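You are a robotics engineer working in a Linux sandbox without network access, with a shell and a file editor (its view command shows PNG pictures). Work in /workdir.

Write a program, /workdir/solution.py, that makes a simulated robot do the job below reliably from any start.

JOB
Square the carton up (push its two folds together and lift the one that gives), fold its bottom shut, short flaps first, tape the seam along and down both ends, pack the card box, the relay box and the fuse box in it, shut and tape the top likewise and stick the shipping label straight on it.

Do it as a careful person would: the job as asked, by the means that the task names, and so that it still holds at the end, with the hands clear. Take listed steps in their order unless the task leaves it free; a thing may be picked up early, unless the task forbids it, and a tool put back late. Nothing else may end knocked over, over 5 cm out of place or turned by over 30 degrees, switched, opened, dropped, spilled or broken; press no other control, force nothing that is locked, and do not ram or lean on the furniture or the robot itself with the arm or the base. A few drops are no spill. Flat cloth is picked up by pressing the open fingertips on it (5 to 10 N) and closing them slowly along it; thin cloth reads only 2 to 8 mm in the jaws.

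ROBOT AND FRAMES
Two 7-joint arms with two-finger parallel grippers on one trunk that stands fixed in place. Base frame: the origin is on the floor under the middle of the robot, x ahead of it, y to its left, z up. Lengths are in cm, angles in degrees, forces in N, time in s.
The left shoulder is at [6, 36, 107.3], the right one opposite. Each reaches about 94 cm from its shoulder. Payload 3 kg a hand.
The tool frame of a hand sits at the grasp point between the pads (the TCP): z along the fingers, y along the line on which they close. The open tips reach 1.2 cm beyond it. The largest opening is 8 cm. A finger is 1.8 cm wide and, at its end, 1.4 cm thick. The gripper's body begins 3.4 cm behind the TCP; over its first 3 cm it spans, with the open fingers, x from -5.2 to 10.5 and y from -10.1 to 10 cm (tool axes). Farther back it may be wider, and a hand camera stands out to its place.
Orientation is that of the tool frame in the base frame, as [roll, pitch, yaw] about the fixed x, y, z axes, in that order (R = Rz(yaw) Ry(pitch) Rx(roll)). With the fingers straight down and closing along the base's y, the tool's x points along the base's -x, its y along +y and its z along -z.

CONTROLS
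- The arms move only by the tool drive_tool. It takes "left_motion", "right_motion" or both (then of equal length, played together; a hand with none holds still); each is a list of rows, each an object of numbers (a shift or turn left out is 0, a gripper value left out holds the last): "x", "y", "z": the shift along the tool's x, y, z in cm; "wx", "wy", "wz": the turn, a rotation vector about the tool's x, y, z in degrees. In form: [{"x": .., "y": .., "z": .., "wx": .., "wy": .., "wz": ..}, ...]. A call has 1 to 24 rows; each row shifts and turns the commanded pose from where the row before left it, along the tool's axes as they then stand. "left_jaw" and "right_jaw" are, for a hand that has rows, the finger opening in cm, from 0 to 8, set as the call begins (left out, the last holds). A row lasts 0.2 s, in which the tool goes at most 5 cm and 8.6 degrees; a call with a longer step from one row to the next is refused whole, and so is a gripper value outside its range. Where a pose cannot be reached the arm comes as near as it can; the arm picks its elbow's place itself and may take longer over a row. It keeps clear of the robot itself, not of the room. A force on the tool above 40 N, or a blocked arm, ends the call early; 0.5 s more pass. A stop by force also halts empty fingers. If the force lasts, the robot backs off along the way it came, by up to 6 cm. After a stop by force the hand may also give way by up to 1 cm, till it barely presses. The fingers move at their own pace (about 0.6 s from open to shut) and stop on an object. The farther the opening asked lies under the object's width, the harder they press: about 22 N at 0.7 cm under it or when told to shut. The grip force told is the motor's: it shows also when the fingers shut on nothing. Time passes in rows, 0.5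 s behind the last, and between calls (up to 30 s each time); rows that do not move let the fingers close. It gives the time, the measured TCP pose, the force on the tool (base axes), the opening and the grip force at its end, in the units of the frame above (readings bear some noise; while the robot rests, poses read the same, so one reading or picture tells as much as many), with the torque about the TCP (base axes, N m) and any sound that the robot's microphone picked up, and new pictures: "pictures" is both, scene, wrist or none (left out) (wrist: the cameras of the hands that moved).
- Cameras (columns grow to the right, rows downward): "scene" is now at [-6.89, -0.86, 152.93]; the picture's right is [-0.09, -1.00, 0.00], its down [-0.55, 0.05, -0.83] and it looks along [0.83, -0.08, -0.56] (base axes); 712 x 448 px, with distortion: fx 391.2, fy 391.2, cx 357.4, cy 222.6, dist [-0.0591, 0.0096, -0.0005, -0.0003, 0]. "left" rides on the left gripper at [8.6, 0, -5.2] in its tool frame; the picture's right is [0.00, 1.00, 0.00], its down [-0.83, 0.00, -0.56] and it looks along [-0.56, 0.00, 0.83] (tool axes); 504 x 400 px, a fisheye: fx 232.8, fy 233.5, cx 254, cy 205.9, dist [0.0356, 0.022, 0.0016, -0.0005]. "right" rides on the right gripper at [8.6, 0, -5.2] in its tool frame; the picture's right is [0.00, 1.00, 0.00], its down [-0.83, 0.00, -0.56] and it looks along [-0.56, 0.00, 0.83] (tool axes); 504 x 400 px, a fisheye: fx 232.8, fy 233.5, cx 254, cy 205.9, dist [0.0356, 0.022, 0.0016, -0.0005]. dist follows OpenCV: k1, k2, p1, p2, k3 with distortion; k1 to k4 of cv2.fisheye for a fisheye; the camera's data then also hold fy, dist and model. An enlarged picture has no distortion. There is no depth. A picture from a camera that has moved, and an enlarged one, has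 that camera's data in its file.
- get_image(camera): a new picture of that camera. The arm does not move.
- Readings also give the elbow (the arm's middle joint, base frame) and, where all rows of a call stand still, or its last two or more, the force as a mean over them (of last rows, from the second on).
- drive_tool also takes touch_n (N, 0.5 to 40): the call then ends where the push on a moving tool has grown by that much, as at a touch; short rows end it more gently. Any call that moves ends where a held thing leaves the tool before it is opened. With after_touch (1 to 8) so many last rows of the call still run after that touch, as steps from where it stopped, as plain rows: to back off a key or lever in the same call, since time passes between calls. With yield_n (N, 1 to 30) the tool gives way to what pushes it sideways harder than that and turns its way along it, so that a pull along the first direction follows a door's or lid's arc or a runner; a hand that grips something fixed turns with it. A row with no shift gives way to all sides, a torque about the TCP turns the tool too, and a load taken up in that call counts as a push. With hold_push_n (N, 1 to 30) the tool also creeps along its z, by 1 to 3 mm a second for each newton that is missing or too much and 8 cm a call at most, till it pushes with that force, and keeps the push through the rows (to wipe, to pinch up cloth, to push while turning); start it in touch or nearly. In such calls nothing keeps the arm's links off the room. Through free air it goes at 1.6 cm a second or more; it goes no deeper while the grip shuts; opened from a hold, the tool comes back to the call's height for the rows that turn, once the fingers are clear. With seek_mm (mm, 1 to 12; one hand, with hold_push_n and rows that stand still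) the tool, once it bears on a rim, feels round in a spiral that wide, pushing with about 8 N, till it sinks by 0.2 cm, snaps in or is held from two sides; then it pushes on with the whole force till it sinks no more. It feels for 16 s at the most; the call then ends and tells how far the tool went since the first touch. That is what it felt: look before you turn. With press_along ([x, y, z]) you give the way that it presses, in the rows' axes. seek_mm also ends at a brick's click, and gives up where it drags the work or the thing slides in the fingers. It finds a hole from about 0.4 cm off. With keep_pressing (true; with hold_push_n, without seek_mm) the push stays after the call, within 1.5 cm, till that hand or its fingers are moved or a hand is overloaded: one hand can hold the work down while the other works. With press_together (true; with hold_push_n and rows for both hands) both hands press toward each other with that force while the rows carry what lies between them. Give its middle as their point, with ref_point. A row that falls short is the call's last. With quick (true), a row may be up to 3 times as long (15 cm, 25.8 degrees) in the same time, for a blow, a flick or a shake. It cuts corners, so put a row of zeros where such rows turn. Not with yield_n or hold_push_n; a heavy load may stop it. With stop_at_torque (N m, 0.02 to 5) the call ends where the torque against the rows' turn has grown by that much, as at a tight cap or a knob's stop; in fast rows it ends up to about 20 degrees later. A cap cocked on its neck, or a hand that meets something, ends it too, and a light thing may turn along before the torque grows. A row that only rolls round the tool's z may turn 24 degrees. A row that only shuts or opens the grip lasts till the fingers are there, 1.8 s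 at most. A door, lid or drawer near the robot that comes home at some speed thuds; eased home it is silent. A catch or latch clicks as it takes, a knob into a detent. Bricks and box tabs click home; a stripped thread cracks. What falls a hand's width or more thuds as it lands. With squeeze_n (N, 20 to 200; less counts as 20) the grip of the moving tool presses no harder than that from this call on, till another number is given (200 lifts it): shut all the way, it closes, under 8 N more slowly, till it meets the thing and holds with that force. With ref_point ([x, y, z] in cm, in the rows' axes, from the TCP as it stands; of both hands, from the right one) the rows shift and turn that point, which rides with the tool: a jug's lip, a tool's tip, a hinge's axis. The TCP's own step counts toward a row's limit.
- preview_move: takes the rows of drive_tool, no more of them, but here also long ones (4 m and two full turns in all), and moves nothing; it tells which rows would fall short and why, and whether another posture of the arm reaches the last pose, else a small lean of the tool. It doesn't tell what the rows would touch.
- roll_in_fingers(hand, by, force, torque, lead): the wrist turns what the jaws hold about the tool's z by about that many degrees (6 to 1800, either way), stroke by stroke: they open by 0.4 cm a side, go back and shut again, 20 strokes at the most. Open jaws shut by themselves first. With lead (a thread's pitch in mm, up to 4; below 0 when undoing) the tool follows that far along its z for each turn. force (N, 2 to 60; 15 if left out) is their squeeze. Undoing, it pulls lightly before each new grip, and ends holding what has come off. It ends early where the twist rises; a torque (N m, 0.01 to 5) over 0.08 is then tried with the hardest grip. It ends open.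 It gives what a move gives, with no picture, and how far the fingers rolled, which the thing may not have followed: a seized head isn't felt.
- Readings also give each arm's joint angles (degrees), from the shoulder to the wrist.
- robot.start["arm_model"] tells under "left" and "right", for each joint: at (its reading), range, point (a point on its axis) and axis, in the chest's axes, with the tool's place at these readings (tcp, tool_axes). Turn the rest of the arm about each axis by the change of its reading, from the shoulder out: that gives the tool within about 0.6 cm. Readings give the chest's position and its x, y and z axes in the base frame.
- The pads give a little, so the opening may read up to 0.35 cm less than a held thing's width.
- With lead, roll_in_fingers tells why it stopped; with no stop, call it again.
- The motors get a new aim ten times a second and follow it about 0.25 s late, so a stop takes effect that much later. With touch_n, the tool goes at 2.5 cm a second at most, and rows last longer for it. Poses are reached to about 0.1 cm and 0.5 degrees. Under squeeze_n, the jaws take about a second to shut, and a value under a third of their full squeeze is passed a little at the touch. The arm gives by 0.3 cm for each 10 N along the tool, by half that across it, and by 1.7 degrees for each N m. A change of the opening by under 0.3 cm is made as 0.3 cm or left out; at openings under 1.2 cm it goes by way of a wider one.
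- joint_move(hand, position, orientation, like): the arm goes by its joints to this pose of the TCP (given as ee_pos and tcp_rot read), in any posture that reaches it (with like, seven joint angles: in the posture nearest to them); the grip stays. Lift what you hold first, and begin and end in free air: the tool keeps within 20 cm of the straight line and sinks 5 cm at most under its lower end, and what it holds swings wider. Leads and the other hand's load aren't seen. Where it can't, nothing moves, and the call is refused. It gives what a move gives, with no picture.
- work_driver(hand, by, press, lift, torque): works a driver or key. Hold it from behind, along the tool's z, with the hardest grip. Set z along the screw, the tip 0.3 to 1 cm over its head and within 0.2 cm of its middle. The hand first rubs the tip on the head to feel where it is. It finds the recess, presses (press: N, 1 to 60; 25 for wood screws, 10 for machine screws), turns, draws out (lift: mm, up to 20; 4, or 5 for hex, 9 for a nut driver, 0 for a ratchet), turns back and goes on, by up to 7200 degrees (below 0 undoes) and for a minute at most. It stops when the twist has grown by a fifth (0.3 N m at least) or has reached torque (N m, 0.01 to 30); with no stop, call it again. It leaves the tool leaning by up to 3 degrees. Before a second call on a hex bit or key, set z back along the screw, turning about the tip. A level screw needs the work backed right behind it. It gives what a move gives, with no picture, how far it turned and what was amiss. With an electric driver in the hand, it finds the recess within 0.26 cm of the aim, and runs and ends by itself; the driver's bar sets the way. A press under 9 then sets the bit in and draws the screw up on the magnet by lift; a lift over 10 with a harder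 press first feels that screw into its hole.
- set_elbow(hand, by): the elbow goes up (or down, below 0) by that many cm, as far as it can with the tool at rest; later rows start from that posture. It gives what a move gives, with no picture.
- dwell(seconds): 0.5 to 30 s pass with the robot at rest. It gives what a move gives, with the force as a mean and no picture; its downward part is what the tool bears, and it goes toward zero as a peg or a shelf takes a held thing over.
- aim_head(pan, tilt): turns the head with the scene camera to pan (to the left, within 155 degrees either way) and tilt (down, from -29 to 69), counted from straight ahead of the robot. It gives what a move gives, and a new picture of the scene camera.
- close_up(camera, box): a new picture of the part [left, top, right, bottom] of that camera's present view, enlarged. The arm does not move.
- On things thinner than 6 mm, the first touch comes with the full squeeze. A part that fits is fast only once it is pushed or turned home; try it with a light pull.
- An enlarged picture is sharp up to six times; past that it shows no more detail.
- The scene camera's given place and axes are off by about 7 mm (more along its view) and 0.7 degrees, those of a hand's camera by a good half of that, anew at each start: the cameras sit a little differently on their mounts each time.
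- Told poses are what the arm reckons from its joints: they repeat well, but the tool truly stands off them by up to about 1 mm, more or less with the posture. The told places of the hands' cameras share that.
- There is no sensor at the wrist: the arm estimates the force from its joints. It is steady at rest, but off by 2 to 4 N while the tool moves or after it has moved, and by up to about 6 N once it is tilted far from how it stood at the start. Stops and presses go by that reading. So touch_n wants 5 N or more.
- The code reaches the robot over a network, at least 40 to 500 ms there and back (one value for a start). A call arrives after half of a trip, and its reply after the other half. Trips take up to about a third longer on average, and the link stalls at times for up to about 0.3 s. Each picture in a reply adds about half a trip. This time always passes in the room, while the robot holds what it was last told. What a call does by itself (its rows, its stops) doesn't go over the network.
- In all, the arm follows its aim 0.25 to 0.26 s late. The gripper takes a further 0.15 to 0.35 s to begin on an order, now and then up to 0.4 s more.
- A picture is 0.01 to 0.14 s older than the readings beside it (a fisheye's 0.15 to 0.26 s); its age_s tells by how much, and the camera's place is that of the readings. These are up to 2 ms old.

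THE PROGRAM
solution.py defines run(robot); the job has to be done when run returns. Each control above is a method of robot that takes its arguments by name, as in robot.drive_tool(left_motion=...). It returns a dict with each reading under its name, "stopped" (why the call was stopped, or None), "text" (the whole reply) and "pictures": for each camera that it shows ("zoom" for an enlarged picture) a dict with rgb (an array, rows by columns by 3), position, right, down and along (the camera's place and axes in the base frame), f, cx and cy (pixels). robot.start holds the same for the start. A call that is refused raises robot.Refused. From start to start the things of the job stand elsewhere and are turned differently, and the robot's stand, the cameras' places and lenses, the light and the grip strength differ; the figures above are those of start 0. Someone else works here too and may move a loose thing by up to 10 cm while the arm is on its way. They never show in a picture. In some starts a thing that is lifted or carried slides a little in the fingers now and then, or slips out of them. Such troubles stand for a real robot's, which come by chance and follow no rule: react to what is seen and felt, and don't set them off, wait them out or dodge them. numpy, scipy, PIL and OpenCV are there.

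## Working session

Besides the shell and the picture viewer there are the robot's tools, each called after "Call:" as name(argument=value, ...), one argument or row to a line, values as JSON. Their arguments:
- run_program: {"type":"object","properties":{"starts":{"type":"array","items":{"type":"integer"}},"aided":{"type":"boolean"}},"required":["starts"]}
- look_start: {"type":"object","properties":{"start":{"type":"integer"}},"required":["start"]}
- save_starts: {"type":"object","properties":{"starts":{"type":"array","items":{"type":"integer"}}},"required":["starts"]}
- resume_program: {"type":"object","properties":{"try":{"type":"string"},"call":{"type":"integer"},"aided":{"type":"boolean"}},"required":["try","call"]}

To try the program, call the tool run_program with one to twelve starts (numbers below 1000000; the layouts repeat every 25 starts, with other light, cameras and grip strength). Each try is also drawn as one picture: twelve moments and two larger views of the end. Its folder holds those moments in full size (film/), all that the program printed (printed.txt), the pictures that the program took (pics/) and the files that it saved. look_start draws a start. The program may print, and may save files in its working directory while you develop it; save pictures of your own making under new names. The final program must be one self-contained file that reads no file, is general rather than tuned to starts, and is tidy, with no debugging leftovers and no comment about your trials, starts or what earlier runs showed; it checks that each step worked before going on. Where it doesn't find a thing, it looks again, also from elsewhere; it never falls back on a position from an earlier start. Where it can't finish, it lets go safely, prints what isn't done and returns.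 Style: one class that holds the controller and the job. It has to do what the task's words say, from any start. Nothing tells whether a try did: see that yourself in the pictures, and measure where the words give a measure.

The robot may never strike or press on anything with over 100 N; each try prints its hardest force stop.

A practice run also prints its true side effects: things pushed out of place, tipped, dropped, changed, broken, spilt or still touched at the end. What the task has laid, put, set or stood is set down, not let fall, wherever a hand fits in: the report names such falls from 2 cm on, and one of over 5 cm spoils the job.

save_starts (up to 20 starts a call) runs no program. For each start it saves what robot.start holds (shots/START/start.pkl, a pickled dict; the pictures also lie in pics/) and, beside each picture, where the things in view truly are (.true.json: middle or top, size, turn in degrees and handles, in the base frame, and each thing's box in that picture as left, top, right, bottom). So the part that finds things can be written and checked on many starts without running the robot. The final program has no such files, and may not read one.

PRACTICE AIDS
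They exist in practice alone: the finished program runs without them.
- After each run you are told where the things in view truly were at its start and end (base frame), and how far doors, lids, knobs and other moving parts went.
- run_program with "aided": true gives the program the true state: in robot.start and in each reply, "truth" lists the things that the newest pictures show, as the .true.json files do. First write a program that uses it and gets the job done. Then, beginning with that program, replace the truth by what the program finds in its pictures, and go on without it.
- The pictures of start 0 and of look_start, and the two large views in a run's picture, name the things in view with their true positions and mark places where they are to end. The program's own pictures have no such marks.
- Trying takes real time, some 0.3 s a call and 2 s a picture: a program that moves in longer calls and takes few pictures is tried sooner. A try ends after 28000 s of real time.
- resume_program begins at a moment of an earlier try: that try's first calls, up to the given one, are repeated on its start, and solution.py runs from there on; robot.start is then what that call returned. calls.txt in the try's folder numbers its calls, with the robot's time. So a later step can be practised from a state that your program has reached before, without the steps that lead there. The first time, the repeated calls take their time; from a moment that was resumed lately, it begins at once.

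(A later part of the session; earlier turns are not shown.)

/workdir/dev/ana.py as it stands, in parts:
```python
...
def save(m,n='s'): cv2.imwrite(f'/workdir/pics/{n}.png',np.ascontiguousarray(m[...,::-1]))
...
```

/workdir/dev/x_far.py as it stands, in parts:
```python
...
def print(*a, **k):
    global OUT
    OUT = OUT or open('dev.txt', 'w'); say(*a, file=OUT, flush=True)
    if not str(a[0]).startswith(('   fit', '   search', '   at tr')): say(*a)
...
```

Call:
run_program(
  starts=[74,75,76,77,78,80,81,83,85,87,88,89],
)

```text
start 74: the program ran to its end; ended at 962 s after 515 calls; force stops 0; side effects: none; picture: runs/112_start74/film.png
truly, at the start (base frame, cm): carton middle [75.1, -15.8, 74.2], turned -105.0 degrees; card box middle [70.6, 7.2, 75.8], turned 88.0 degrees; carton inside top [70.7, -14.7, 82.8], turned -105.0 degrees; relay box middle [73.9, 23.4, 75.4], turned -90.0 degrees; fuse box middle [61.6, 9.1, 75.6], turned 106.0 degrees; shipping label middle [88.4, 10.6, 81.5], turned -101.0 degrees; carton back bottom flap middle [61.7, -29.9, 75.2], turned to 0.0 degrees (shut 90.0, open 0.0); carton back wall middle [70.8, -32.3, 75.2], turned to 178.0 degrees (shut 90.0, open 0.0); carton right bottom flap middle [61.2, -33.4, 74.5], turned to -0.0 degrees (shut 90.0, open 0.0); carton front bottom flap middle [66.0, -13.5, 74.2], turned to 0.0 degrees (shut 90.0, open 0.0); carton left bottom flap middle [67.3, -10.2, 74.9], turned to 0.0 degrees (shut 90.0, open 0.0); carton left wall middle [76.0, -12.5, 74.9], turned to 2.0 degrees (shut 90.0, open 0.0); carton back top flap middle [79.8, -34.7, 75.2], turned to 0.0 degrees (shut 90.0, open 0.0); carton front top flap middle [84.1, -18.2, 74.2], turned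 to 0.0 degrees (shut 90.0, open 0.0); carton left top flap middle [84.7, -14.7, 74.9], turned to 0.0 degrees (shut 90.0, open 0.0)
truly, at the end (base frame, cm): carton middle [69.1, -11.5, 79.2], turned -6.0 degrees; shipping label middle [69.3, -16.0, 84.5], turned -97.0 degrees
truly, parts that move: carton back bottom flap turns from 90 (shut) to 0 (open) degrees: 0 at the start, 0 to 90.3 on the way, 90 at the end; carton back wall turns from 90 (shut) to 0 (open) degrees: 178 at the start, 46.7 to 178 on the way, 92.1 at the end; carton right bottom flap turns from 90 (shut) to 0 (open) degrees: -0 at the start, -0 to 168 on the way, 89.8 at the end; carton front bottom flap turns from 90 (shut) to 0 (open) degrees: 0 at the start, 0 to 90.3 on the way, 90 at the end; carton left bottom flap turns from 90 (shut) to 0 (open) degrees: 0 at the start, 0 to 165.8 on the way, 89.7 at the end; carton left wall turns from 90 (shut) to 0 (open) degrees: 2 at the start, 2 to 133.3 on the way, 87.9 at the end; carton back top flap turns from 90 (shut) to 0 (open) degrees: 0 at the start, -91.7 to 90.3 on the way, 89.9 at the end; carton front top flap turns from 90 (shut) to 0 (open) degrees: 0 at the start, -91.2 to 90.3 on the way, 90.2 at the end
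The job is done.

start 75: the program ran to its end; ended at 1211 s after 593 calls; force stops 0; side effects: none; picture: runs/112_start75/film.png
truly, at the start (base frame, cm): carton middle [76.4, -18.2, 74.2], turned -99.0 degrees; card box middle [64.8, 27.6, 75.8], turned 29.0 degrees; carton inside top [72.0, -17.5, 82.8], turned -99.0 degrees; relay box middle [69.8, 1.3, 75.4], turned -180.0 degrees; fuse box middle [68.4, 10.9, 75.6], turned 76.0 degrees; shipping label middle [84.0, 4.9, 81.5], turned -79.0 degrees; carton back bottom flap middle [64.4, -33.5, 75.2], turned to 0.0 degrees (shut 90.0, open 0.0); carton right bottom flap middle [64.2, -37.0, 74.5], turned to -0.0 degrees (shut 90.0, open 0.0); label feeder middle [86.5, 5.4, 77.7], turned -79.0 degrees; carton back wall middle [73.6, -35.0, 75.2], turned to 178.0 degrees (shut 90.0, open 0.0); carton front bottom flap middle [67.1, -16.7, 74.2], turned to 0.0 degrees (shut 90.0, open 0.0); carton left bottom flap middle [68.1, -13.3, 74.9], turned to 0.0 degrees (shut 90.0, open 0.0); carton back top flap middle [82.9, -36.5, 75.2], turned to 0.0 degrees (shut 90.0, open 0.0); carton left wall middle [77.0, -14.8, 74.9], turned to 2.0 degrees (shut 90.0, open 0.0)
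truly, at the end (base frame, cm): carton middle [69.2, -11.7, 79.2], turned -8.0 degrees; carton inside top [68.0, -20.2, 74.8], turned -8.0 degrees; shipping label middle [68.6, -16.0, 84.5], turned -99.0 degrees
truly, parts that move: carton back bottom flap turns from 90 (shut) to 0 (open) degrees: 0 at the start, -0.2 to 90.3 on the way, 90 at the end; carton right bottom flap turns from 90 (shut) to 0 (open) degrees: -0 at the start, -0.1 to 165.5 on the way, 89.7 at the end; carton back wall turns from 90 (shut) to 0 (open) degrees: 178 at the start, 46.1 to 178 on the way, 88.9 at the end; carton front bottom flap turns from 90 (shut) to 0 (open) degrees: 0 at the start, 0 to 90.3 on the way, 90 at the end; carton left bottom flap turns from 90 (shut) to 0 (open) degrees: 0 at the start, 0 to 168 on the way, 89.7 at the end; carton back top flap turns from 90 (shut) to 0 (open) degrees: 0 at the start, -91 to 90.3 on the way, 89.8 at the end; carton left wall turns from 90 (shut) to 0 (open) degrees: 2 at the start, 2 to 133.9 on the way, 91.1 at the end; carton front top flap turns from 90 (shut) to 0 (open) degrees: 0 at the start, -90.7 to 90.3 on the way, 90.1 at the end
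Trouble: stopped in row 5 (right hand): the held thing left the tool; the commanded pose is now the measured one
Trouble: stopped in row 20 (right hand): the held thing left the tool; the commanded pose is now the measured one
The job is done.

start 76: the program ran to its end; ended at 1010 s after 556 calls; force stops 0; side effects: none; picture: runs/112_start76/film.png
truly, at the start (base frame, cm): carton middle [73.8, -23.5, 74.2], turned -90.0 degrees; card box middle [71.0, -4.4, 75.8], turned -173.0 degrees; carton inside top [69.3, -23.5, 82.8], turned -90.0 degrees; relay box middle [79.2, 15.0, 75.4], turned -67.0 degrees; fuse box middle [68.6, 14.2, 75.6], turned 149.0 degrees; shipping label middle [86.8, 1.0, 81.5], turned -90.0 degrees; carton front bottom flap middle [64.4, -23.5, 74.2], turned to 0.0 degrees (shut 90.0, open 0.0); carton left bottom flap middle [64.8, -20.0, 74.9], turned to 0.0 degrees (shut 90.0, open 0.0); carton back bottom flap middle [64.4, -40.5, 75.2], turned to 0.0 degrees (shut 90.0, open 0.0); carton left wall middle [73.8, -20.0, 74.9], turned to 2.0 degrees (shut 90.0, open 0.0); carton back wall middle [73.8, -40.5, 75.2], turned to 178.0 degrees (shut 90.0, open 0.0); carton left top flap middle [82.8, -20.0, 74.9], turned to 0.0 degrees (shut 90.0, open 0.0); carton front top flap middle [83.2, -23.5, 74.2], turned to 0.0 degrees (shut 90.0, open 0.0)
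truly, at the end (base frame, cm): carton middle [68.7, -11.4, 79.2], turned -7.0 degrees; carton inside top [67.7, -20.0, 74.8], turned -7.0 degrees; shipping label middle [68.7, -15.7, 84.5], turned -97.0 degrees
truly, parts that move: carton front bottom flap turns from 90 (shut) to 0 (open) degrees: 0 at the start, 0 to 90.3 on the way, 90 at the end; carton left bottom flap turns from 90 (shut) to 0 (open) degrees: 0 at the start, 0 to 165.6 on the way, 89.7 at the end; carton back bottom flap turns from 90 (shut) to 0 (open) degrees: 0 at the start, 0 to 90.3 on the way, 90 at the end; carton left wall turns from 90 (shut) to 0 (open) degrees: 2 at the start, 2 to 133.6 on the way, 88.8 at the end; carton back wall turns from 90 (shut) to 0 (open) degrees: 178 at the start, 46.4 to 178 on the way, 91.2 at the end; carton left top flap turns from 90 (shut) to 0 (open) degrees: 0 at the start, -0.5 to 129.1 on the way, 89.9 at the end; carton front top flap turns from 90 (shut) to 0 (open) degrees: 0 at the start, -91.1 to 90.3 on the way, 90.2 at the end; carton right bottom flap turns from 90 (shut) to 0 (open) degrees: -0 at the start, -0 to 168.7 on the way, 89.7 at the end
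Trouble: stopped in row 6 (right hand): the held thing left the tool; the commanded pose is now the measured one
Trouble: stopped in row 19 (right hand): the held thing left the tool; the commanded pose is now the measured one
The job is done.

start 77: the program ran to its end; ended at 979 s after 509 calls; force stops 0; side effects: none; picture: runs/112_start77/film.png
truly, at the start (base frame, cm): card box middle [67.1, 0.8, 75.8], turned 3.0 degrees; carton inside top [70.9, -17.0, 82.8], turned -106.0 degrees; relay box middle [67.3, 8.5, 75.4], turned -4.0 degrees; fuse box middle [72.5, 20.1, 75.6], turned -163.0 degrees; shipping label middle [86.3, 7.1, 81.5], turned -77.0 degrees; carton back bottom flap middle [61.4, -32.0, 75.2], turned to 0.0 degrees (shut 90.0, open 0.0); carton right bottom flap middle [60.8, -35.5, 74.5], turned to -0.0 degrees (shut 90.0, open 0.0); carton back wall middle [70.4, -34.6, 75.2], turned to 178.0 degrees (shut 90.0, open 0.0); carton front bottom flap middle [66.2, -15.7, 74.2], turned to 0.0 degrees (shut 90.0, open 0.0); carton left bottom flap middle [67.5, -12.4, 74.9], turned to 0.0 degrees (shut 90.0, open 0.0); carton back top flap middle [79.4, -37.2, 75.2], turned to 0.0 degrees (shut 90.0, open 0.0); carton left wall middle [76.2, -14.9, 74.9], turned to 2.0 degrees (shut 90.0, open 0.0)
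truly, at the end (base frame, cm): carton middle [68.2, -11.2, 79.2], turned -5.0 degrees; shipping label middle [68.3, -15.6, 84.5], turned -95.0 degrees
truly, parts that move: carton back bottom flap turns from 90 (shut) to 0 (open) degrees: 0 at the start, -0.2 to 90.3 on the way, 90 at the end; carton right bottom flap turns from 90 (shut) to 0 (open) degrees: -0 at the start, -0 to 166.6 on the way, 89.7 at the end; carton back wall turns from 90 (shut) to 0 (open) degrees: 178 at the start, 46.7 to 178 on the way, 92.2 at the end; carton front bottom flap turns from 90 (shut) to 0 (open) degrees: 0 at the start, 0 to 90.2 on the way, 90 at the end; carton left bottom flap turns from 90 (shut) to 0 (open) degrees: 0 at the start, 0 to 166.1 on the way, 89.7 at the end; carton back top flap turns from 90 (shut) to 0 (open) degrees: 0 at the start, -90.5 to 90.3 on the way, 90 at the end; carton left wall turns from 90 (shut) to 0 (open) degrees: 2 at the start, 2 to 133.3 on the way, 87.8 at the end; carton front top flap turns from 90 (shut) to 0 (open) degrees: 0 at the start, -90.7 to 90.3 on the way, 90.2 at the end
The job is done.

start 78: the program ran to its end; ended at 917 s after 523 calls; force stops 0; side effects: none; picture: runs/112_start78/film.png
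truly, at the start (base frame, cm): carton middle [73.8, -18.5, 74.2], turned -90.0 degrees; card box middle [68.3, 0.0, 75.8], turned 4.0 degrees; carton inside top [69.3, -18.5, 82.8], turned -90.0 degrees; relay box middle [67.3, 8.5, 75.4], turned -4.0 degrees; fuse box middle [59.5, 19.2, 75.6], turned 5.0 degrees; shipping label middle [86.8, 6.0, 81.5], turned -90.0 degrees; carton back bottom flap middle [64.4, -35.5, 75.2], turned to 0.0 degrees (shut 90.0, open 0.0); carton back wall middle [73.8, -35.5, 75.2], turned to 178.0 degrees (shut 90.0, open 0.0); carton front bottom flap middle [64.4, -18.5, 74.2], turned to 0.0 degrees (shut 90.0, open 0.0); carton left bottom flap middle [64.8, -15.0, 74.9], turned to 0.0 degrees (shut 90.0, open 0.0); carton back top flap middle [83.2, -35.5, 75.2], turned to 0.0 degrees (shut 90.0, open 0.0); carton left wall middle [73.8, -15.0, 74.9], turned to 2.0 degrees (shut 90.0, open 0.0); carton front top flap middle [83.2, -18.5, 74.2], turned to 0.0 degrees (shut 90.0, open 0.0); carton left top flap middle [82.8, -15.0, 74.9], turned to 0.0 degrees (shut 90.0, open 0.0); red tape gun middle [75.7, -60.6, 76.9], turned 10.0 degrees; label feeder middle [89.4, 6.0, 77.7], turned -90.0 degrees
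truly, at the end (base frame, cm): carton middle [68.8, -10.7, 79.2], turned -3.0 degrees; carton inside top [68.3, -19.4, 74.8], turned -3.0 degrees; shipping label middle [69.0, -15.3, 84.5], turned -93.0 degrees
truly, parts that move: carton back bottom flap turns from 90 (shut) to 0 (open) degrees: 0 at the start, 0 to 90.3 on the way, 90 at the end; carton back wall turns from 90 (shut) to 0 (open) degrees: 178 at the start, 46.2 to 178 on the way, 91.2 at the end; carton front bottom flap turns from 90 (shut) to 0 (open) degrees: 0 at the start, 0 to 90.3 on the way, 90 at the end; carton left bottom flap turns from 90 (shut) to 0 (open) degrees: 0 at the start, 0 to 166.5 on the way, 89.7 at the end; carton back top flap turns from 90 (shut) to 0 (open) degrees: 0 at the start, -91.1 to 90.3 on the way, 90 at the end; carton left wall turns from 90 (shut) to 0 (open) degrees: 2 at the start, 2 to 133.8 on the way, 88.8 at the end; carton front top flap turns from 90 (shut) to 0 (open) degrees: 0 at the start, -91.2 to 90.3 on the way, 90.2 at the end; carton left top flap turns from 90 (shut) to 0 (open) degrees: 0 at the start, -0.5 to 129.5 on the way, 89.9 at the end
The job is done.

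start 80: the program ran to its end; ended at 977 s after 553 calls; force stops 0; side effects: none; picture: runs/112_start80/film.png
truly, at the start (base frame, cm): carton middle [72.4, -13.6, 74.2], turned -107.0 degrees; card box middle [66.8, 21.0, 75.8], turned -10.0 degrees; carton inside top [68.2, -12.3, 82.8], turned -107.0 degrees; relay box middle [70.1, 12.0, 75.4], turned 1.0 degrees; fuse box middle [92.4, 18.1, 75.6], turned -4.0 degrees; shipping label middle [89.2, 6.0, 81.5], turned -98.0 degrees; carton back bottom flap middle [58.5, -27.2, 75.2], turned to 0.0 degrees (shut 90.0, open 0.0); carton back wall middle [67.5, -29.9, 75.2], turned to 178.0 degrees (shut 90.0, open 0.0); carton right bottom flap middle [57.9, -30.6, 74.5], turned to -0.0 degrees (shut 90.0, open 0.0); carton front bottom flap middle [63.4, -10.9, 74.2], turned to 0.0 degrees (shut 90.0, open 0.0); carton left bottom flap middle [64.8, -7.7, 74.9], turned to 0.0 degrees (shut 90.0, open 0.0); carton back top flap middle [76.5, -32.6, 75.2], turned to 0.0 degrees (shut 90.0, open 0.0); carton left wall middle [73.4, -10.3, 74.9], turned to 2.0 degrees (shut 90.0, open 0.0); carton front top flap middle [81.4, -16.4, 74.2], turned to 0.0 degrees (shut 90.0, open 0.0); carton left top flap middle [82.0, -12.9, 74.9], turned to 0.0 degrees (shut 90.0, open 0.0); red tape gun middle [76.7, -56.0, 76.9], turned 9.0 degrees
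truly, at the end (base frame, cm): carton middle [69.0, -11.4, 79.2], turned -7.0 degrees; carton inside top [67.9, -20.0, 74.8], turned -7.0 degrees; shipping label middle [68.3, -15.8, 84.5], turned -98.0 degrees
truly, parts that move: carton back bottom flap turns from 90 (shut) to 0 (open) degrees: 0 at the start, 0 to 90.3 on the way, 90 at the end; carton back wall turns from 90 (shut) to 0 (open) degrees: 178 at the start, 46.4 to 178 on the way, 91.7 at the end; carton right bottom flap turns from 90 (shut) to 0 (open) degrees: -0 at the start, -0 to 167.3 on the way, 89.7 at the end; carton front bottom flap turns from 90 (shut) to 0 (open) degrees: 0 at the start, 0 to 90.3 on the way, 90 at the end; carton left bottom flap turns from 90 (shut) to 0 (open) degrees: 0 at the start, 0 to 166.7 on the way, 89.7 at the end; carton back top flap turns from 90 (shut) to 0 (open) degrees: 0 at the start, -90.6 to 90.2 on the way, 89.9 at the end; carton left wall turns from 90 (shut) to 0 (open) degrees: 2 at the start, 2 to 133.6 on the way, 88.3 at the end; carton front top flap turns from 90 (shut) to 0 (open) degrees: 0 at the start, -90.5 to 90.3 on the way, 90.2 at the end
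The job is done.

start 81: the program ran to its end; ended at 909 s after 518 calls; force stops 1, the hardest at 40 N; side effects: none; picture: runs/112_start81/film.png
truly, at the start (base frame, cm): carton middle [66.1, -23.3, 74.2], turned -87.0 degrees; card box middle [70.3, -0.7, 75.8], turned 2.0 degrees; carton inside top [61.6, -23.5, 82.8], turned -87.0 degrees; relay box middle [67.5, 24.6, 75.4], turned -122.0 degrees; fuse box middle [62.8, 9.2, 75.6], turned -171.0 degrees; shipping label middle [88.3, 2.1, 81.5], turned -55.0 degrees; carton left bottom flap middle [56.9, -20.3, 74.9], turned to 0.0 degrees (shut 90.0, open 0.0); carton front bottom flap middle [56.7, -23.8, 74.2], turned to 0.0 degrees (shut 90.0, open 0.0); carton left wall middle [65.9, -19.8, 74.9], turned to 2.0 degrees (shut 90.0, open 0.0); carton back bottom flap middle [57.7, -40.7, 75.2], turned to 0.0 degrees (shut 90.0, open 0.0); carton right bottom flap middle [58.3, -44.2, 74.5], turned to -0.0 degrees (shut 90.0, open 0.0); carton back wall middle [67.0, -40.2, 75.2], turned to 178.0 degrees (shut 90.0, open 0.0); carton left top flap middle [74.9, -19.3, 74.9], turned to 0.0 degrees (shut 90.0, open 0.0); carton front top flap middle [75.5, -22.7, 74.2], turned to 0.0 degrees (shut 90.0, open 0.0); label feeder middle [90.5, 3.6, 77.7], turned -55.0 degrees; carton back top flap middle [76.4, -39.7, 75.2], turned to 0.0 degrees (shut 90.0, open 0.0)
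truly, at the end (base frame, cm): carton middle [68.7, -11.2, 79.2], turned -6.0 degrees; shipping label middle [68.8, -15.6, 84.5], turned -96.0 degrees
truly, parts that move: carton left bottom flap turns from 90 (shut) to 0 (open) degrees: 0 at the start, 0 to 165 on the way, 89.7 at the end; carton front bottom flap turns from 90 (shut) to 0 (open) degrees: 0 at the start, 0 to 90.3 on the way, 90 at the end; carton left wall turns from 90 (shut) to 0 (open) degrees: 2 at the start, 2 to 134 on the way, 88.3 at the end; carton back bottom flap turns from 90 (shut) to 0 (open) degrees: 0 at the start, -0.1 to 90.3 on the way, 90 at the end; carton right bottom flap turns from 90 (shut) to 0 (open) degrees: -0 at the start, -0 to 167.6 on the way, 89.7 at the end; carton back wall turns from 90 (shut) to 0 (open) degrees: 178 at the start, 46 to 178 on the way, 91.7 at the end; carton left top flap turns from 90 (shut) to 0 (open) degrees: 0 at the start, -0.2 to 125.9 on the way, 89.8 at the end; carton front top flap turns from 90 (shut) to 0 (open) degrees: 0 at the start, -90.7 to 90.2 on the way, 90.1 at the end
The job is done.

start 83: the program crashed; ended at 1271 s after 631 calls; force stops 0; side effects: none; picture: runs/112_start83/film.png
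truly, at the start (base frame, cm): carton middle [73.1, -32.5, 74.2], turned -78.0 degrees; card box middle [66.6, 8.6, 75.8], turned -179.0 degrees; carton inside top [68.7, -33.4, 82.8], turned -78.0 degrees; relay box middle [62.1, -2.2, 75.4], turned 4.0 degrees; fuse box middle [81.5, 12.0, 75.6], turned 134.0 degrees; shipping label middle [86.8, -3.4, 81.5], turned -98.0 degrees; carton left bottom flap middle [63.5, -31.0, 74.9], turned to 0.0 degrees (shut 90.0, open 0.0); carton front bottom flap middle [63.9, -34.5, 74.2], turned to 0.0 degrees (shut 90.0, open 0.0); carton back bottom flap middle [67.5, -51.1, 75.2], turned to 0.0 degrees (shut 90.0, open 0.0); carton left wall middle [72.3, -29.0, 74.9], turned to 2.0 degrees (shut 90.0, open 0.0); carton back wall middle [76.7, -49.1, 75.2], turned to 178.0 degrees (shut 90.0, open 0.0); carton left top flap middle [81.1, -27.1, 74.9], turned to 0.0 degrees (shut 90.0, open 0.0); carton front top flap middle [82.2, -30.5, 74.2], turned to 0.0 degrees (shut 90.0, open 0.0)
truly, at the end (base frame, cm): carton middle [68.8, -11.2, 79.2], turned -6.0 degrees; shipping label middle [86.8, -3.4, 81.5], turned -98.0 degrees; red tape gun middle [68.7, -59.7, 76.7], turned -15.0 degrees
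truly, parts that move: carton left bottom flap turns from 90 (shut) to 0 (open) degrees: 0 at the start, 0 to 163.9 on the way, 89.7 at the end; carton front bottom flap turns from 90 (shut) to 0 (open) degrees: 0 at the start, 0 to 90.3 on the way, 89.9 at the end; carton back bottom flap turns from 90 (shut) to 0 (open) degrees: 0 at the start, -0.4 to 90.3 on the way, 89.9 at the end; carton left wall turns from 90 (shut) to 0 (open) degrees: 2 at the start, 2 to 131.8 on the way, 87.8 at the end; carton back wall turns from 90 (shut) to 0 (open) degrees: 178 at the start, 48.2 to 178 on the way, 92.2 at the end; carton left top flap turns from 90 (shut) to 0 (open) degrees: 0 at the start, 0 to 126.3 on the way, 88.9 at the end; carton front top flap turns from 90 (shut) to 0 (open) degrees: 0 at the start, -92.2 to 90.3 on the way, 50.9 at the end; carton back top flap turns from 90 (shut) to 0 (open) degrees: 0 at the start, -91.7 to 90.3 on the way, 49.8 at the end
Trouble: stopped in row 20 (right hand): the held thing left the tool; the commanded pose is now the measured one
Trouble: the gun is not to be seen
Trouble: the gun is not to be seen
Trouble: the gun is not to be seen
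Trouble: the gun is not in the hand
Traceback (most recent call last):
  File "solution.py", line 1671, in run
    Packer(robot).work()
    ~~~~~~~~~~~~~~~~~~^^
  File "solution.py", line 1665, in work
    while steps and self.perform(steps[0][1]):
                    ~~~~~~~~~~~~^^^^^^^^^^^^^
  File "solution.py", line 1660, in perform
    self.attempt(self.retrieve)
    ~~~~~~~~~~~~^^^^^^^^^^^^^^^
  File "solution.py", line 1644, in attempt
    action()
    ~~~~~~^^
  File "solution.py", line 1635, in retrieve
    elif not self.seek(self.load):
             ~~~~~~~~~^^^^^^^^^^^
  File "solution.py", line 816, in seek
    found = self.glance(name)
  File "solution.py", line 809, in glance
    reach = skeleton(self.shapes(name, vec(0, 0, 0))[0][0])
                     ~~~~~~~~~~~^^^^^^^^^^^^^^^^^^^^
  File "solution.py", line 771, in shapes
    shapes = [(self.solid(name, pose), COLOURS[name])]
                                       ~~~~~~~^^^^^^
KeyError: None

start 85: the program ran to its end; ended at 1035 s after 505 calls; force stops 0; side effects: none; picture: runs/112_start85/film.png
truly, at the start (base frame, cm): carton middle [73.8, -13.5, 74.2], turned -90.0 degrees; card box middle [68.3, 5.0, 75.8], turned 4.0 degrees; carton inside top [69.3, -13.5, 82.8], turned -90.0 degrees; relay box middle [65.6, 23.7, 75.4], turned 89.0 degrees; fuse box middle [79.4, 20.5, 75.6], turned 2.0 degrees; shipping label middle [86.8, 11.0, 81.5], turned -90.0 degrees; carton back bottom flap middle [64.4, -30.5, 75.2], turned to 0.0 degrees (shut 90.0, open 0.0); carton right bottom flap middle [64.8, -34.0, 74.5], turned to -0.0 degrees (shut 90.0, open 0.0); carton front bottom flap middle [64.4, -13.5, 74.2], turned to 0.0 degrees (shut 90.0, open 0.0);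 carton left bottom flap middle [64.8, -10.0, 74.9], turned to 0.0 degrees (shut 90.0, open 0.0); carton back wall middle [73.8, -30.5, 75.2], turned to 178.0 degrees (shut 90.0, open 0.0); carton left wall middle [73.8, -10.0, 74.9], turned to 2.0 degrees (shut 90.0, open 0.0); label feeder middle [89.4, 11.0, 77.7], turned -90.0 degrees; carton back top flap middle [83.2, -30.5, 75.2], turned to 0.0 degrees (shut 90.0, open 0.0); carton front top flap middle [83.2, -13.5, 74.2], turned to 0.0 degrees (shut 90.0, open 0.0); carton left top flap middle [82.8, -10.0, 74.9], turned to 0.0 degrees (shut 90.0, open 0.0)
truly, at the end (base frame, cm): carton middle [69.9, -11.6, 79.2], turned -8.0 degrees; carton inside top [68.6, -20.2, 74.8], turned -8.0 degrees; shipping label middle [69.3, -15.8, 84.5], turned -100.0 degrees
truly, parts that move: carton back bottom flap turns from 90 (shut) to 0 (open) degrees: 0 at the start, -0.3 to 90.3 on the way, 90 at the end; carton right bottom flap turns from 90 (shut) to 0 (open) degrees: -0 at the start, -0 to 165.4 on the way, 89.7 at the end; carton front bottom flap turns from 90 (shut) to 0 (open) degrees: 0 at the start, 0 to 90.3 on the way, 90 at the end; carton left bottom flap turns from 90 (shut) to 0 (open) degrees: 0 at the start, 0 to 167.9 on the way, 89.7 at the end; carton back wall turns from 90 (shut) to 0 (open) degrees: 178 at the start, 46.1 to 178 on the way, 92.1 at the end; carton left wall turns from 90 (shut) to 0 (open) degrees: 2 at the start, 2 to 133.9 on the way, 87.9 at the end; carton back top flap turns from 90 (shut) to 0 (open) degrees: 0 at the start, -90.7 to 90.2 on the way, 90 at the end; carton front top flap turns from 90 (shut) to 0 (open) degrees: 0 at the start, -90.8 to 90.3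 on the way, 90.2 at the end
The job is done.

start 87: the program ran to its end; ended at 1358 s after 810 calls; force stops 0; side effects: none; picture: runs/112_start87/film.png
truly, at the start (base frame, cm): carton middle [73.8, -18.5, 74.2], turned -90.0 degrees; card box middle [68.3, 0.0, 75.8], turned 4.0 degrees; carton inside top [69.3, -18.5, 82.8], turned -90.0 degrees; relay box middle [62.1, 16.6, 75.4], turned 14.0 degrees; fuse box middle [76.8, 23.3, 75.6], turned -42.0 degrees; shipping label middle [86.8, 6.0, 81.5], turned -90.0 degrees; carton back bottom flap middle [64.4, -35.5, 75.2], turned to 0.0 degrees (shut 90.0, open 0.0); carton back wall middle [73.8, -35.5, 75.2], turned to 178.0 degrees (shut 90.0, open 0.0); carton front bottom flap middle [64.4, -18.5, 74.2], turned to 0.0 degrees (shut 90.0, open 0.0); carton left bottom flap middle [64.8, -15.0, 74.9], turned to 0.0 degrees (shut 90.0, open 0.0); carton left wall middle [73.8, -15.0, 74.9], turned to 2.0 degrees (shut 90.0, open 0.0); carton back top flap middle [83.2, -35.5, 75.2], turned to 0.0 degrees (shut 90.0, open 0.0); carton front top flap middle [83.2, -18.5, 74.2], turned to 0.0 degrees (shut 90.0, open 0.0); carton left top flap middle [82.8, -15.0, 74.9], turned to 0.0 degrees (shut 90.0, open 0.0); red tape gun middle [75.7, -60.6, 76.9], turned 10.0 degrees; label feeder middle [89.4, 6.0, 77.7], turned -90.0 degrees
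truly, at the end (base frame, cm): carton middle [69.6, -2.5, 79.2], turned -6.0 degrees; carton inside top [68.6, -11.2, 74.8], turned -6.0 degrees; shipping label middle [86.8, 6.0, 81.5], turned -90.0 degrees
truly, parts that move: carton back bottom flap turns from 90 (shut) to 0 (open) degrees: 0 at the start, -0.2 to 90.3 on the way, 90 at the end; carton back wall turns from 90 (shut) to 0 (open) degrees: 178 at the start, 45.3 to 178 on the way, 90.1 at the end; carton front bottom flap turns from 90 (shut) to 0 (open) degrees: 0 at the start, 0 to 90.3 on the way, 90 at the end; carton left bottom flap turns from 90 (shut) to 0 (open) degrees: 0 at the start, 0 to 165.8 on the way, 89.7 at the end; carton left wall turns from 90 (shut) to 0 (open) degrees: 2 at the start, 2 to 134.7 on the way, 89.9 at the end; carton back top flap turns from 90 (shut) to 0 (open) degrees: 0 at the start, -90.3 to 90.3 on the way, 49.5 at the end; carton front top flap turns from 90 (shut) to 0 (open) degrees: 0 at the start, -90.5 to 90.3 on the way, 49.9 at the end; carton left top flap turns from 90 (shut) to 0 (open) degrees: 0 at the start, -0.7 to 125.5 on the way, 87.3 at the end
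Trouble: stopped in row 11 (right hand): the held thing left the tool; the commanded pose is now the measured one
Trouble: stopped in row 22 (right hand): the held thing left the tool; the commanded pose is now the measured one
Trouble: the gun cannot be laid out again
Trouble: the gun cannot be laid out again
Trouble: the gun is not to be seen
Trouble: the gun cannot be laid out again
Trouble: the gun cannot be laid out again
Trouble: the gun is not to be seen
Trouble: the gun cannot be laid out again
Trouble: the gun cannot be laid out again
Trouble: the gun is not to be seen
Trouble: the gun cannot be laid out again
Trouble: the gun cannot be laid out again
Not done: tape the top, lay the label on, press it down, put the gun in its place

start 88: the program ran to its end; ended at 1074 s after 569 calls; force stops 0; side effects: none; picture: runs/112_start88/film.png
truly, at the start (base frame, cm): carton middle [72.1, -26.8, 74.2], turned -94.0 degrees; card box middle [66.4, -5.6, 75.8], turned 1.0 degrees; carton inside top [67.6, -26.5, 82.8], turned -94.0 degrees; relay box middle [69.1, 5.5, 75.4], turned 78.0 degrees; fuse box middle [66.5, 18.8, 75.6], turned -103.0 degrees; shipping label middle [86.2, -3.9, 81.5], turned -100.0 degrees; carton back bottom flap middle [61.5, -43.1, 75.2], turned to 0.0 degrees (shut 90.0, open 0.0); carton front bottom flap middle [62.7, -26.1, 74.2], turned to 0.0 degrees (shut 90.0, open 0.0); carton right bottom flap middle [61.7, -46.6, 74.5], turned to -0.0 degrees (shut 90.0, open 0.0); carton left bottom flap middle [63.3, -22.7, 74.9], turned to 0.0 degrees (shut 90.0, open 0.0); carton back wall middle [70.9, -43.7, 75.2], turned to 178.0 degrees (shut 90.0, open 0.0); carton left wall middle [72.3, -23.3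, 74.9], turned to 2.0 degrees (shut 90.0, open 0.0); carton back top flap middle [80.3, -44.4, 75.2], turned to 0.0 degrees (shut 90.0, open 0.0)
truly, at the end (base frame, cm): carton middle [69.4, -11.4, 79.2], turned -6.0 degrees; shipping label middle [69.4, -15.9, 84.5], turned -97.0 degrees
truly, parts that move: carton back bottom flap turns from 90 (shut) to 0 (open) degrees: 0 at the start, -0.3 to 90.3 on the way, 90 at the end; carton front bottom flap turns from 90 (shut) to 0 (open) degrees: 0 at the start, 0 to 90.3 on the way, 90 at the end; carton right bottom flap turns from 90 (shut) to 0 (open) degrees: -0 at the start, -0.1 to 167.9 on the way, 89.7 at the end; carton left bottom flap turns from 90 (shut) to 0 (open) degrees: 0 at the start, -0.1 to 166.3 on the way, 89.7 at the end; carton back wall turns from 90 (shut) to 0 (open) degrees: 178 at the start, 46.1 to 178 on the way, 91.5 at the end; carton left wall turns from 90 (shut) to 0 (open) degrees: 2 at the start, 2 to 133.9 on the way, 88.5 at the end; carton back top flap turns from 90 (shut) to 0 (open) degrees: 0 at the start, -91.4 to 90.3 on the way, 89.9 at the end; carton front top flap turns from 90 (shut) to 0 (open) degrees: 0 at the start, -90.3 to 90.3 on the way, 90.2 at the end
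The job is done.

start 89: the program ran to its end; ended at 1022 s after 537 calls; force stops 0; side effects: none; picture: runs/112_start89/film.png
truly, at the start (base frame, cm): carton middle [69.3, -21.7, 74.2], turned -94.0 degrees; card box middle [64.1, -0.5, 75.8], turned -177.0 degrees; carton inside top [64.8, -21.4, 82.8], turned -94.0 degrees; relay box middle [68.8, 8.3, 75.4], turned -4.0 degrees; fuse box middle [68.7, 20.7, 75.6], turned -135.0 degrees; shipping label middle [82.9, 9.6, 81.5], turned -100.0 degrees; carton back bottom flap middle [58.7, -38.0, 75.2], turned to 0.0 degrees (shut 90.0, open 0.0); carton right bottom flap middle [58.9, -41.5, 74.5], turned to -0.0 degrees (shut 90.0, open 0.0); carton back wall middle [68.1, -38.6, 75.2], turned to 178.0 degrees (shut 90.0, open 0.0); carton front bottom flap middle [59.9, -21.0, 74.2], turned to 0.0 degrees (shut 90.0, open 0.0); carton back top flap middle [77.4, -39.3, 75.2], turned to 0.0 degrees (shut 90.0, open 0.0); carton left bottom flap middle [60.6, -17.6, 74.9], turned to 0.0 degrees (shut 90.0, open 0.0); carton left wall middle [69.5, -18.2, 74.9], turned to 2.0 degrees (shut 90.0, open 0.0); carton front top flap middle [78.6, -22.4, 74.2], turned to 0.0 degrees (shut 90.0, open 0.0); carton left top flap middle [78.5, -18.8, 74.9], turned to 0.0 degrees (shut 90.0, open 0.0); label feeder middle [85.5, 9.1, 77.7], turned -100.0 degrees
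truly, at the end (base frame, cm): carton middle [68.5, -11.2, 79.2], turned -6.0 degrees; shipping label middle [68.5, -15.6, 84.5], turned -97.0 degrees
truly, parts that move: carton back bottom flap turns from 90 (shut) to 0 (open) degrees: 0 at the start, 0 to 90.3 on the way, 90 at the end; carton right bottom flap turns from 90 (shut) to 0 (open) degrees: -0 at the start, -0 to 162.4 on the way, 89.7 at the end; carton back wall turns from 90 (shut) to 0 (open) degrees: 178 at the start, 47.1 to 178 on the way, 90.3 at the end; carton front bottom flap turns from 90 (shut) to 0 (open) degrees: 0 at the start, 0 to 90.3 on the way, 90 at the end; carton back top flap turns from 90 (shut) to 0 (open) degrees: 0 at the start, -91.3 to 90.3 on the way, 90 at the end; carton left bottom flap turns from 90 (shut) to 0 (open) degrees: 0 at the start, 0 to 172 on the way, 89.7 at the end; carton left wall turns from 90 (shut) to 0 (open) degrees: 2 at the start, 2 to 132.9 on the way, 89.7 at the end; carton front top flap turns from 90 (shut) to 0 (open) degrees: 0 at the start, -92.1 to 90.3 on the way, 90.2 at the end
The job is done.
```

View /workdir/runs/112_start83/film.png

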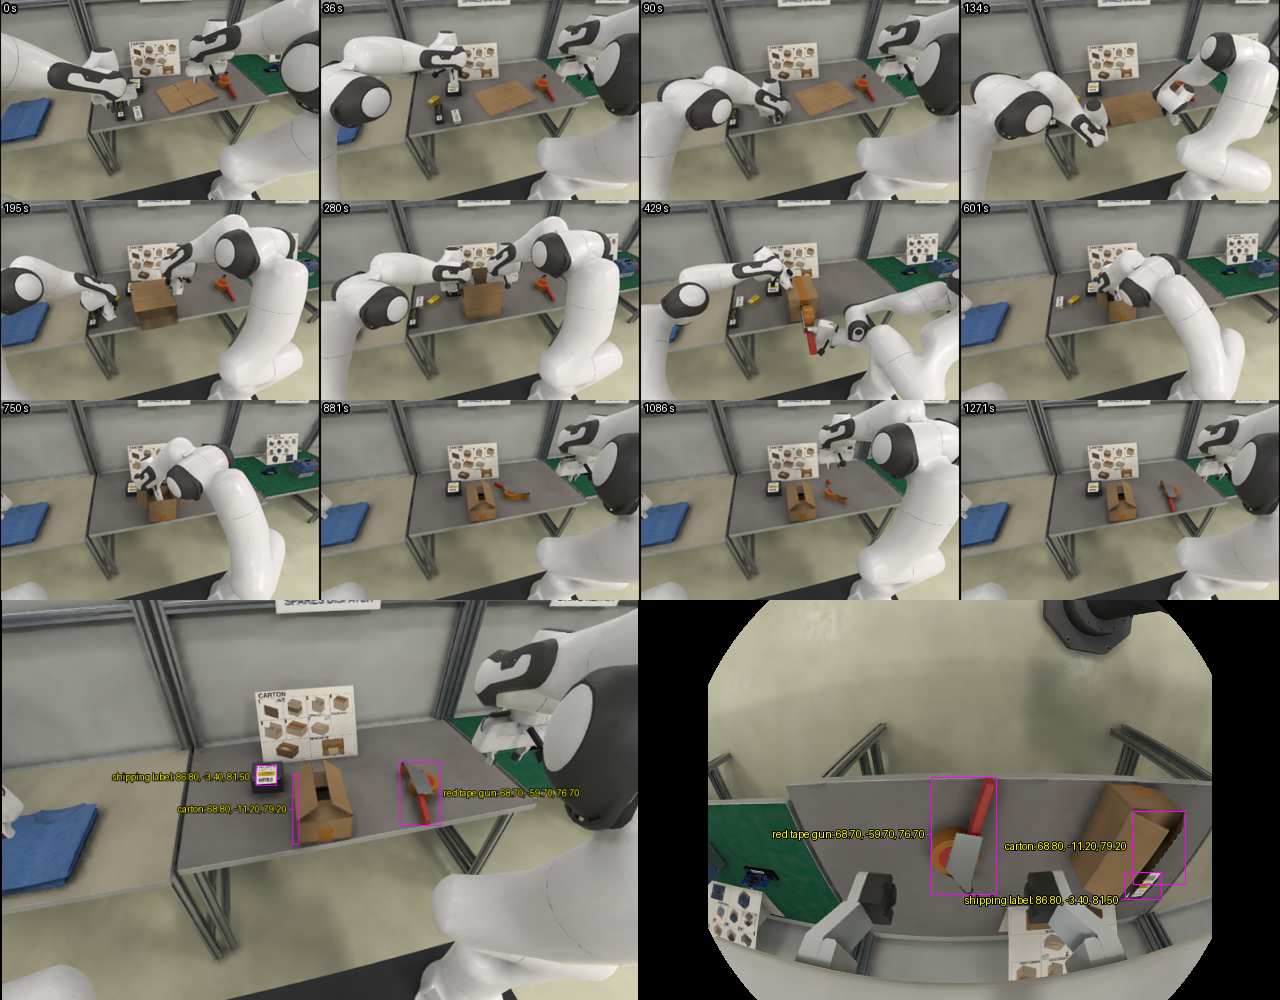

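```bash
cd /workdir; ls runs/112_start83 runs/112_start83/pics | tail -90 | tr '\n' ' '; grep -n "left the" runs/112_start*/calls.txt | cut -c1-250; sed -n 500,520p runs/112_start83/calls.txt | cut -c1-200
```

```text
527_zoom.json 527_zoom.png 528_zoom.json 528_zoom.png 529_zoom.json 529_zoom.png 532_right.json 532_right.png 535_right.json 535_right.png 538_right.json 538_right.png 543_left.json 543_left.png 548_right.json 548_right.png 551_zoom.json 551_zoom.png 554_right.json 554_right.png 557_right.json 557_right.png 560_right.json 560_right.png 564_left.json 564_left.png 570_right.json 570_right.png 573_zoom.json 573_zoom.png 576_right.json 576_right.png 579_right.json 579_right.png 582_right.json 582_right.png 586_left.json 586_left.png 591_right.json 591_right.png 594_zoom.json 594_zoom.png 598_right.json 598_right.png 601_right.json 601_right.png 604_right.json 604_right.png 608_left.json 608_left.png 613_right.json 613_right.png 616_zoom.json 616_zoom.png 619_right.json 619_right.png 622_right.json 622_right.png 625_right.json 625_right.png 630_left.json 630_left.png 633_left.json 633_left.png 636_left.json 636_left.png 641_zoom.json 641_zoom.png 642_zoom.json 642_zoom.png 645_right.json 645_right.png 648_right.json 648_right.png 651_right.json 651_right.png 665_zoom.json 665_zoom.png 666_zoom.json 666_zoom.png 669_right.json 669_right.png 672_right.json 672_right.png 675_right.json 675_right.png 678_right.json 678_right.png 681_right.json 681_right.png 500 1003.8 s get_image
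501 1008.5 s joint_move
502 1009.8 s dwell
503 1010.2 s get_image
504 1013.6 s joint_move
505 1014.9 s dwell
506 1015.2 s get_image
507 1020.2 s joint_move
508 1023.7 s joint_move
509 1025.0 s dwell
510 1025.3 s get_image
511 1029.7 s joint_move
512 1032.4 s joint_move
513 1034.0 s drive_tool
514 1035.3 s dwell
515 1035.6 s get_image
516 1037.2 s drive_tool
517 1039.8 s joint_move
518 1040.2 s close_up
519 1043.7 s joint_move
520 1045.0 s dwell
```

```bash
cd /workdir && cat > dev/seq.py <<'E'
# seq.py RUN_start from to [kinds] [width]: sheet of the program's pictures
from PIL import Image, ImageDraw; import glob,sys
d=glob.glob(f'/workdir/runs/{sys.argv[1]}*')[0]; a,b=int(sys.argv[2]),int(sys.argv[3]); kinds=sys.argv[4].split(',') if len(sys.argv)>4 else ['zoom','right']; w=int(sys.argv[5]) if len(sys.argv)>5 else 300
fs=[f for f in sorted(glob.glob(d+'/pics/*.png')) if a<=int(f.split('/')[-1][:3])<=b and any(k in f.split('/')[-1] for k in kinds)]
cols=1500//w; h=w*4//5; W=Image.new('RGB',(cols*w,h*((len(fs)+cols-1)//cols)))
for k,f in enumerate(fs):
    i=Image.open(f); i.thumbnail((w,h),Image.LANCZOS); ImageDraw.Draw(i).text((4,4),f.split('/')[-1][:-4],fill='yellow'); W.paste(i,(k%cols*w,k//cols*h))
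W.save('/workdir/pics/s.png'); print(len(fs))
E
ls runs/112_start83/pics | grep png | awk -F_ '$1>420 && $1<530' | tr '\n' ' '; python3 dev/seq.py 112_start83 455 529 zoom,right 300
```

```text
424_right.png 426_left.png 440_zoom.png 441_zoom.png 447_right.png 449_left.png 463_zoom.png 464_zoom.png 465_zoom.png 466_zoom.png 467_zoom.png 471_right.png 478_left.png 486_zoom.png 487_zoom.png 490_right.png 493_right.png 496_right.png 499_right.png 502_right.png 506_zoom.png 507_zoom.png 510_right.png 514_right.png 517_right.png 520_right.png 523_right.png 527_zoom.png 528_zoom.png 529_zoom.png 23
```

View /workdir/pics/s.png

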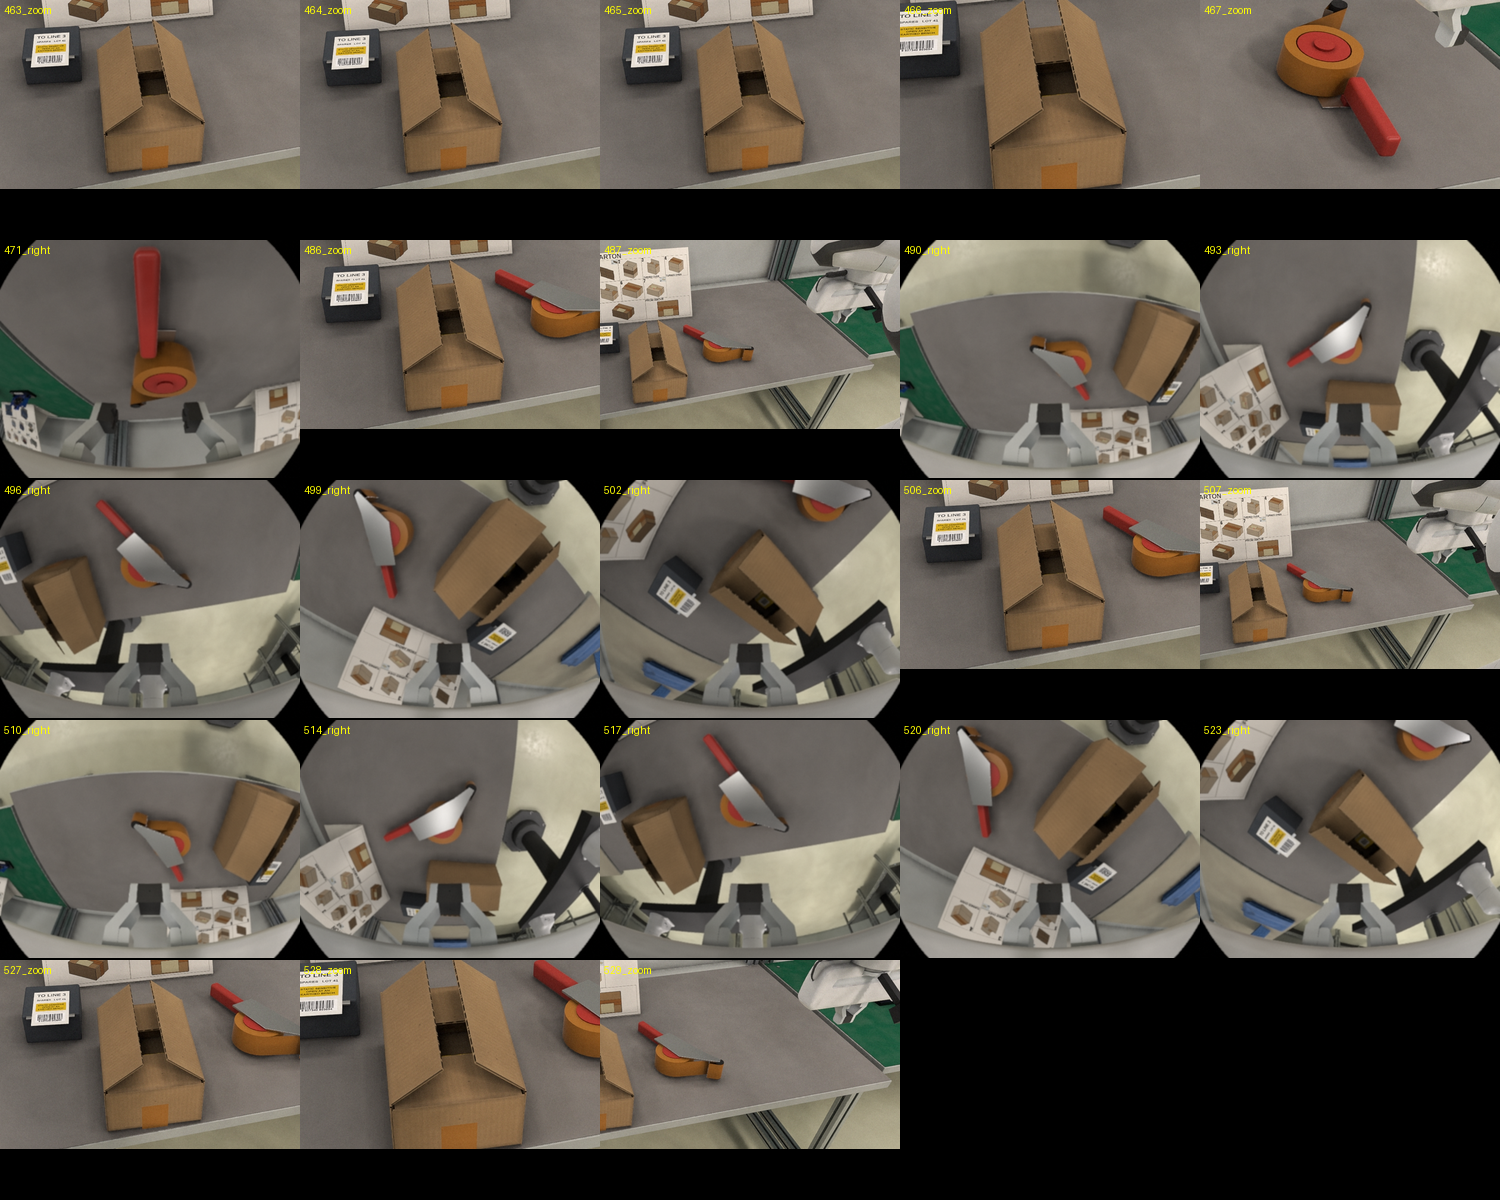

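```bash
cd /workdir && python3 dev/seq.py 112_start83 590 690 zoom,right 250; cp pics/s.png pics/s1.png; ls runs/112_start87/pics | grep png | awk -F_ '$1>440' | tr '\n' ' '
```

```text
22
441_zoom.png 442_zoom.png 448_right.png 450_left.png 464_zoom.png 465_zoom.png 466_zoom.png 467_zoom.png 468_zoom.png 472_right.png 479_left.png 487_zoom.png 488_zoom.png 491_right.png 494_right.png 497_right.png 503_left.png 505_right.png 517_zoom.png 518_zoom.png 519_zoom.png 522_right.png 525_right.png 528_right.png 532_zoom.png 533_zoom.png 536_right.png 539_right.png 542_right.png 547_zoom.png 548_zoom.png 554_left.png 556_right.png 570_zoom.png 571_zoom.png 574_right.png 578_right.png 581_right.png 585_left.png 588_left.png 591_left.png 596_zoom.png 597_zoom.png 600_right.png 603_right.png 606_right.png 613_left.png 615_right.png 626_zoom.png 627_zoom.png 628_zoom.png 631_right.png 634_right.png 637_right.png 641_zoom.png 642_zoom.png 646_right.png 649_right.png 652_right.png 656_zoom.png 657_zoom.png 663_left.png 665_right.png 679_zoom.png 680_zoom.png 684_right.png 687_right.png 690_right.png 694_left.png 697_left.png 700_left.png 705_zoom.png 706_zoom.png 709_right.png 712_right.png 715_right.png 722_left.png 724_right.png 734_zoom.png 735_zoom.png 736_zoom.png 739_right.png 742_right.png 745_right.png 749_zoom.png 750_zoom.png 753_right.png 756_right.png 759_right.png 764_zoom.png 765_zoom.png 771_left.png 773_right.png 787_zoom.png 788_zoom.png 791_right.png 794_right.png 797_right.png 801_left.png 805_left.png 808_left.png 813_zoom.png 814_zoom.png 817_right.png 820_right.png 823_right.png 829_left.png 831_right.png 842_zoom.png 843_zoom.png 844_zoom.png 847_right.png 851_right.png 854_right.png 858_zoom.png 859_zoom.png 862_right.png 865_right.png 868_right.png 
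```

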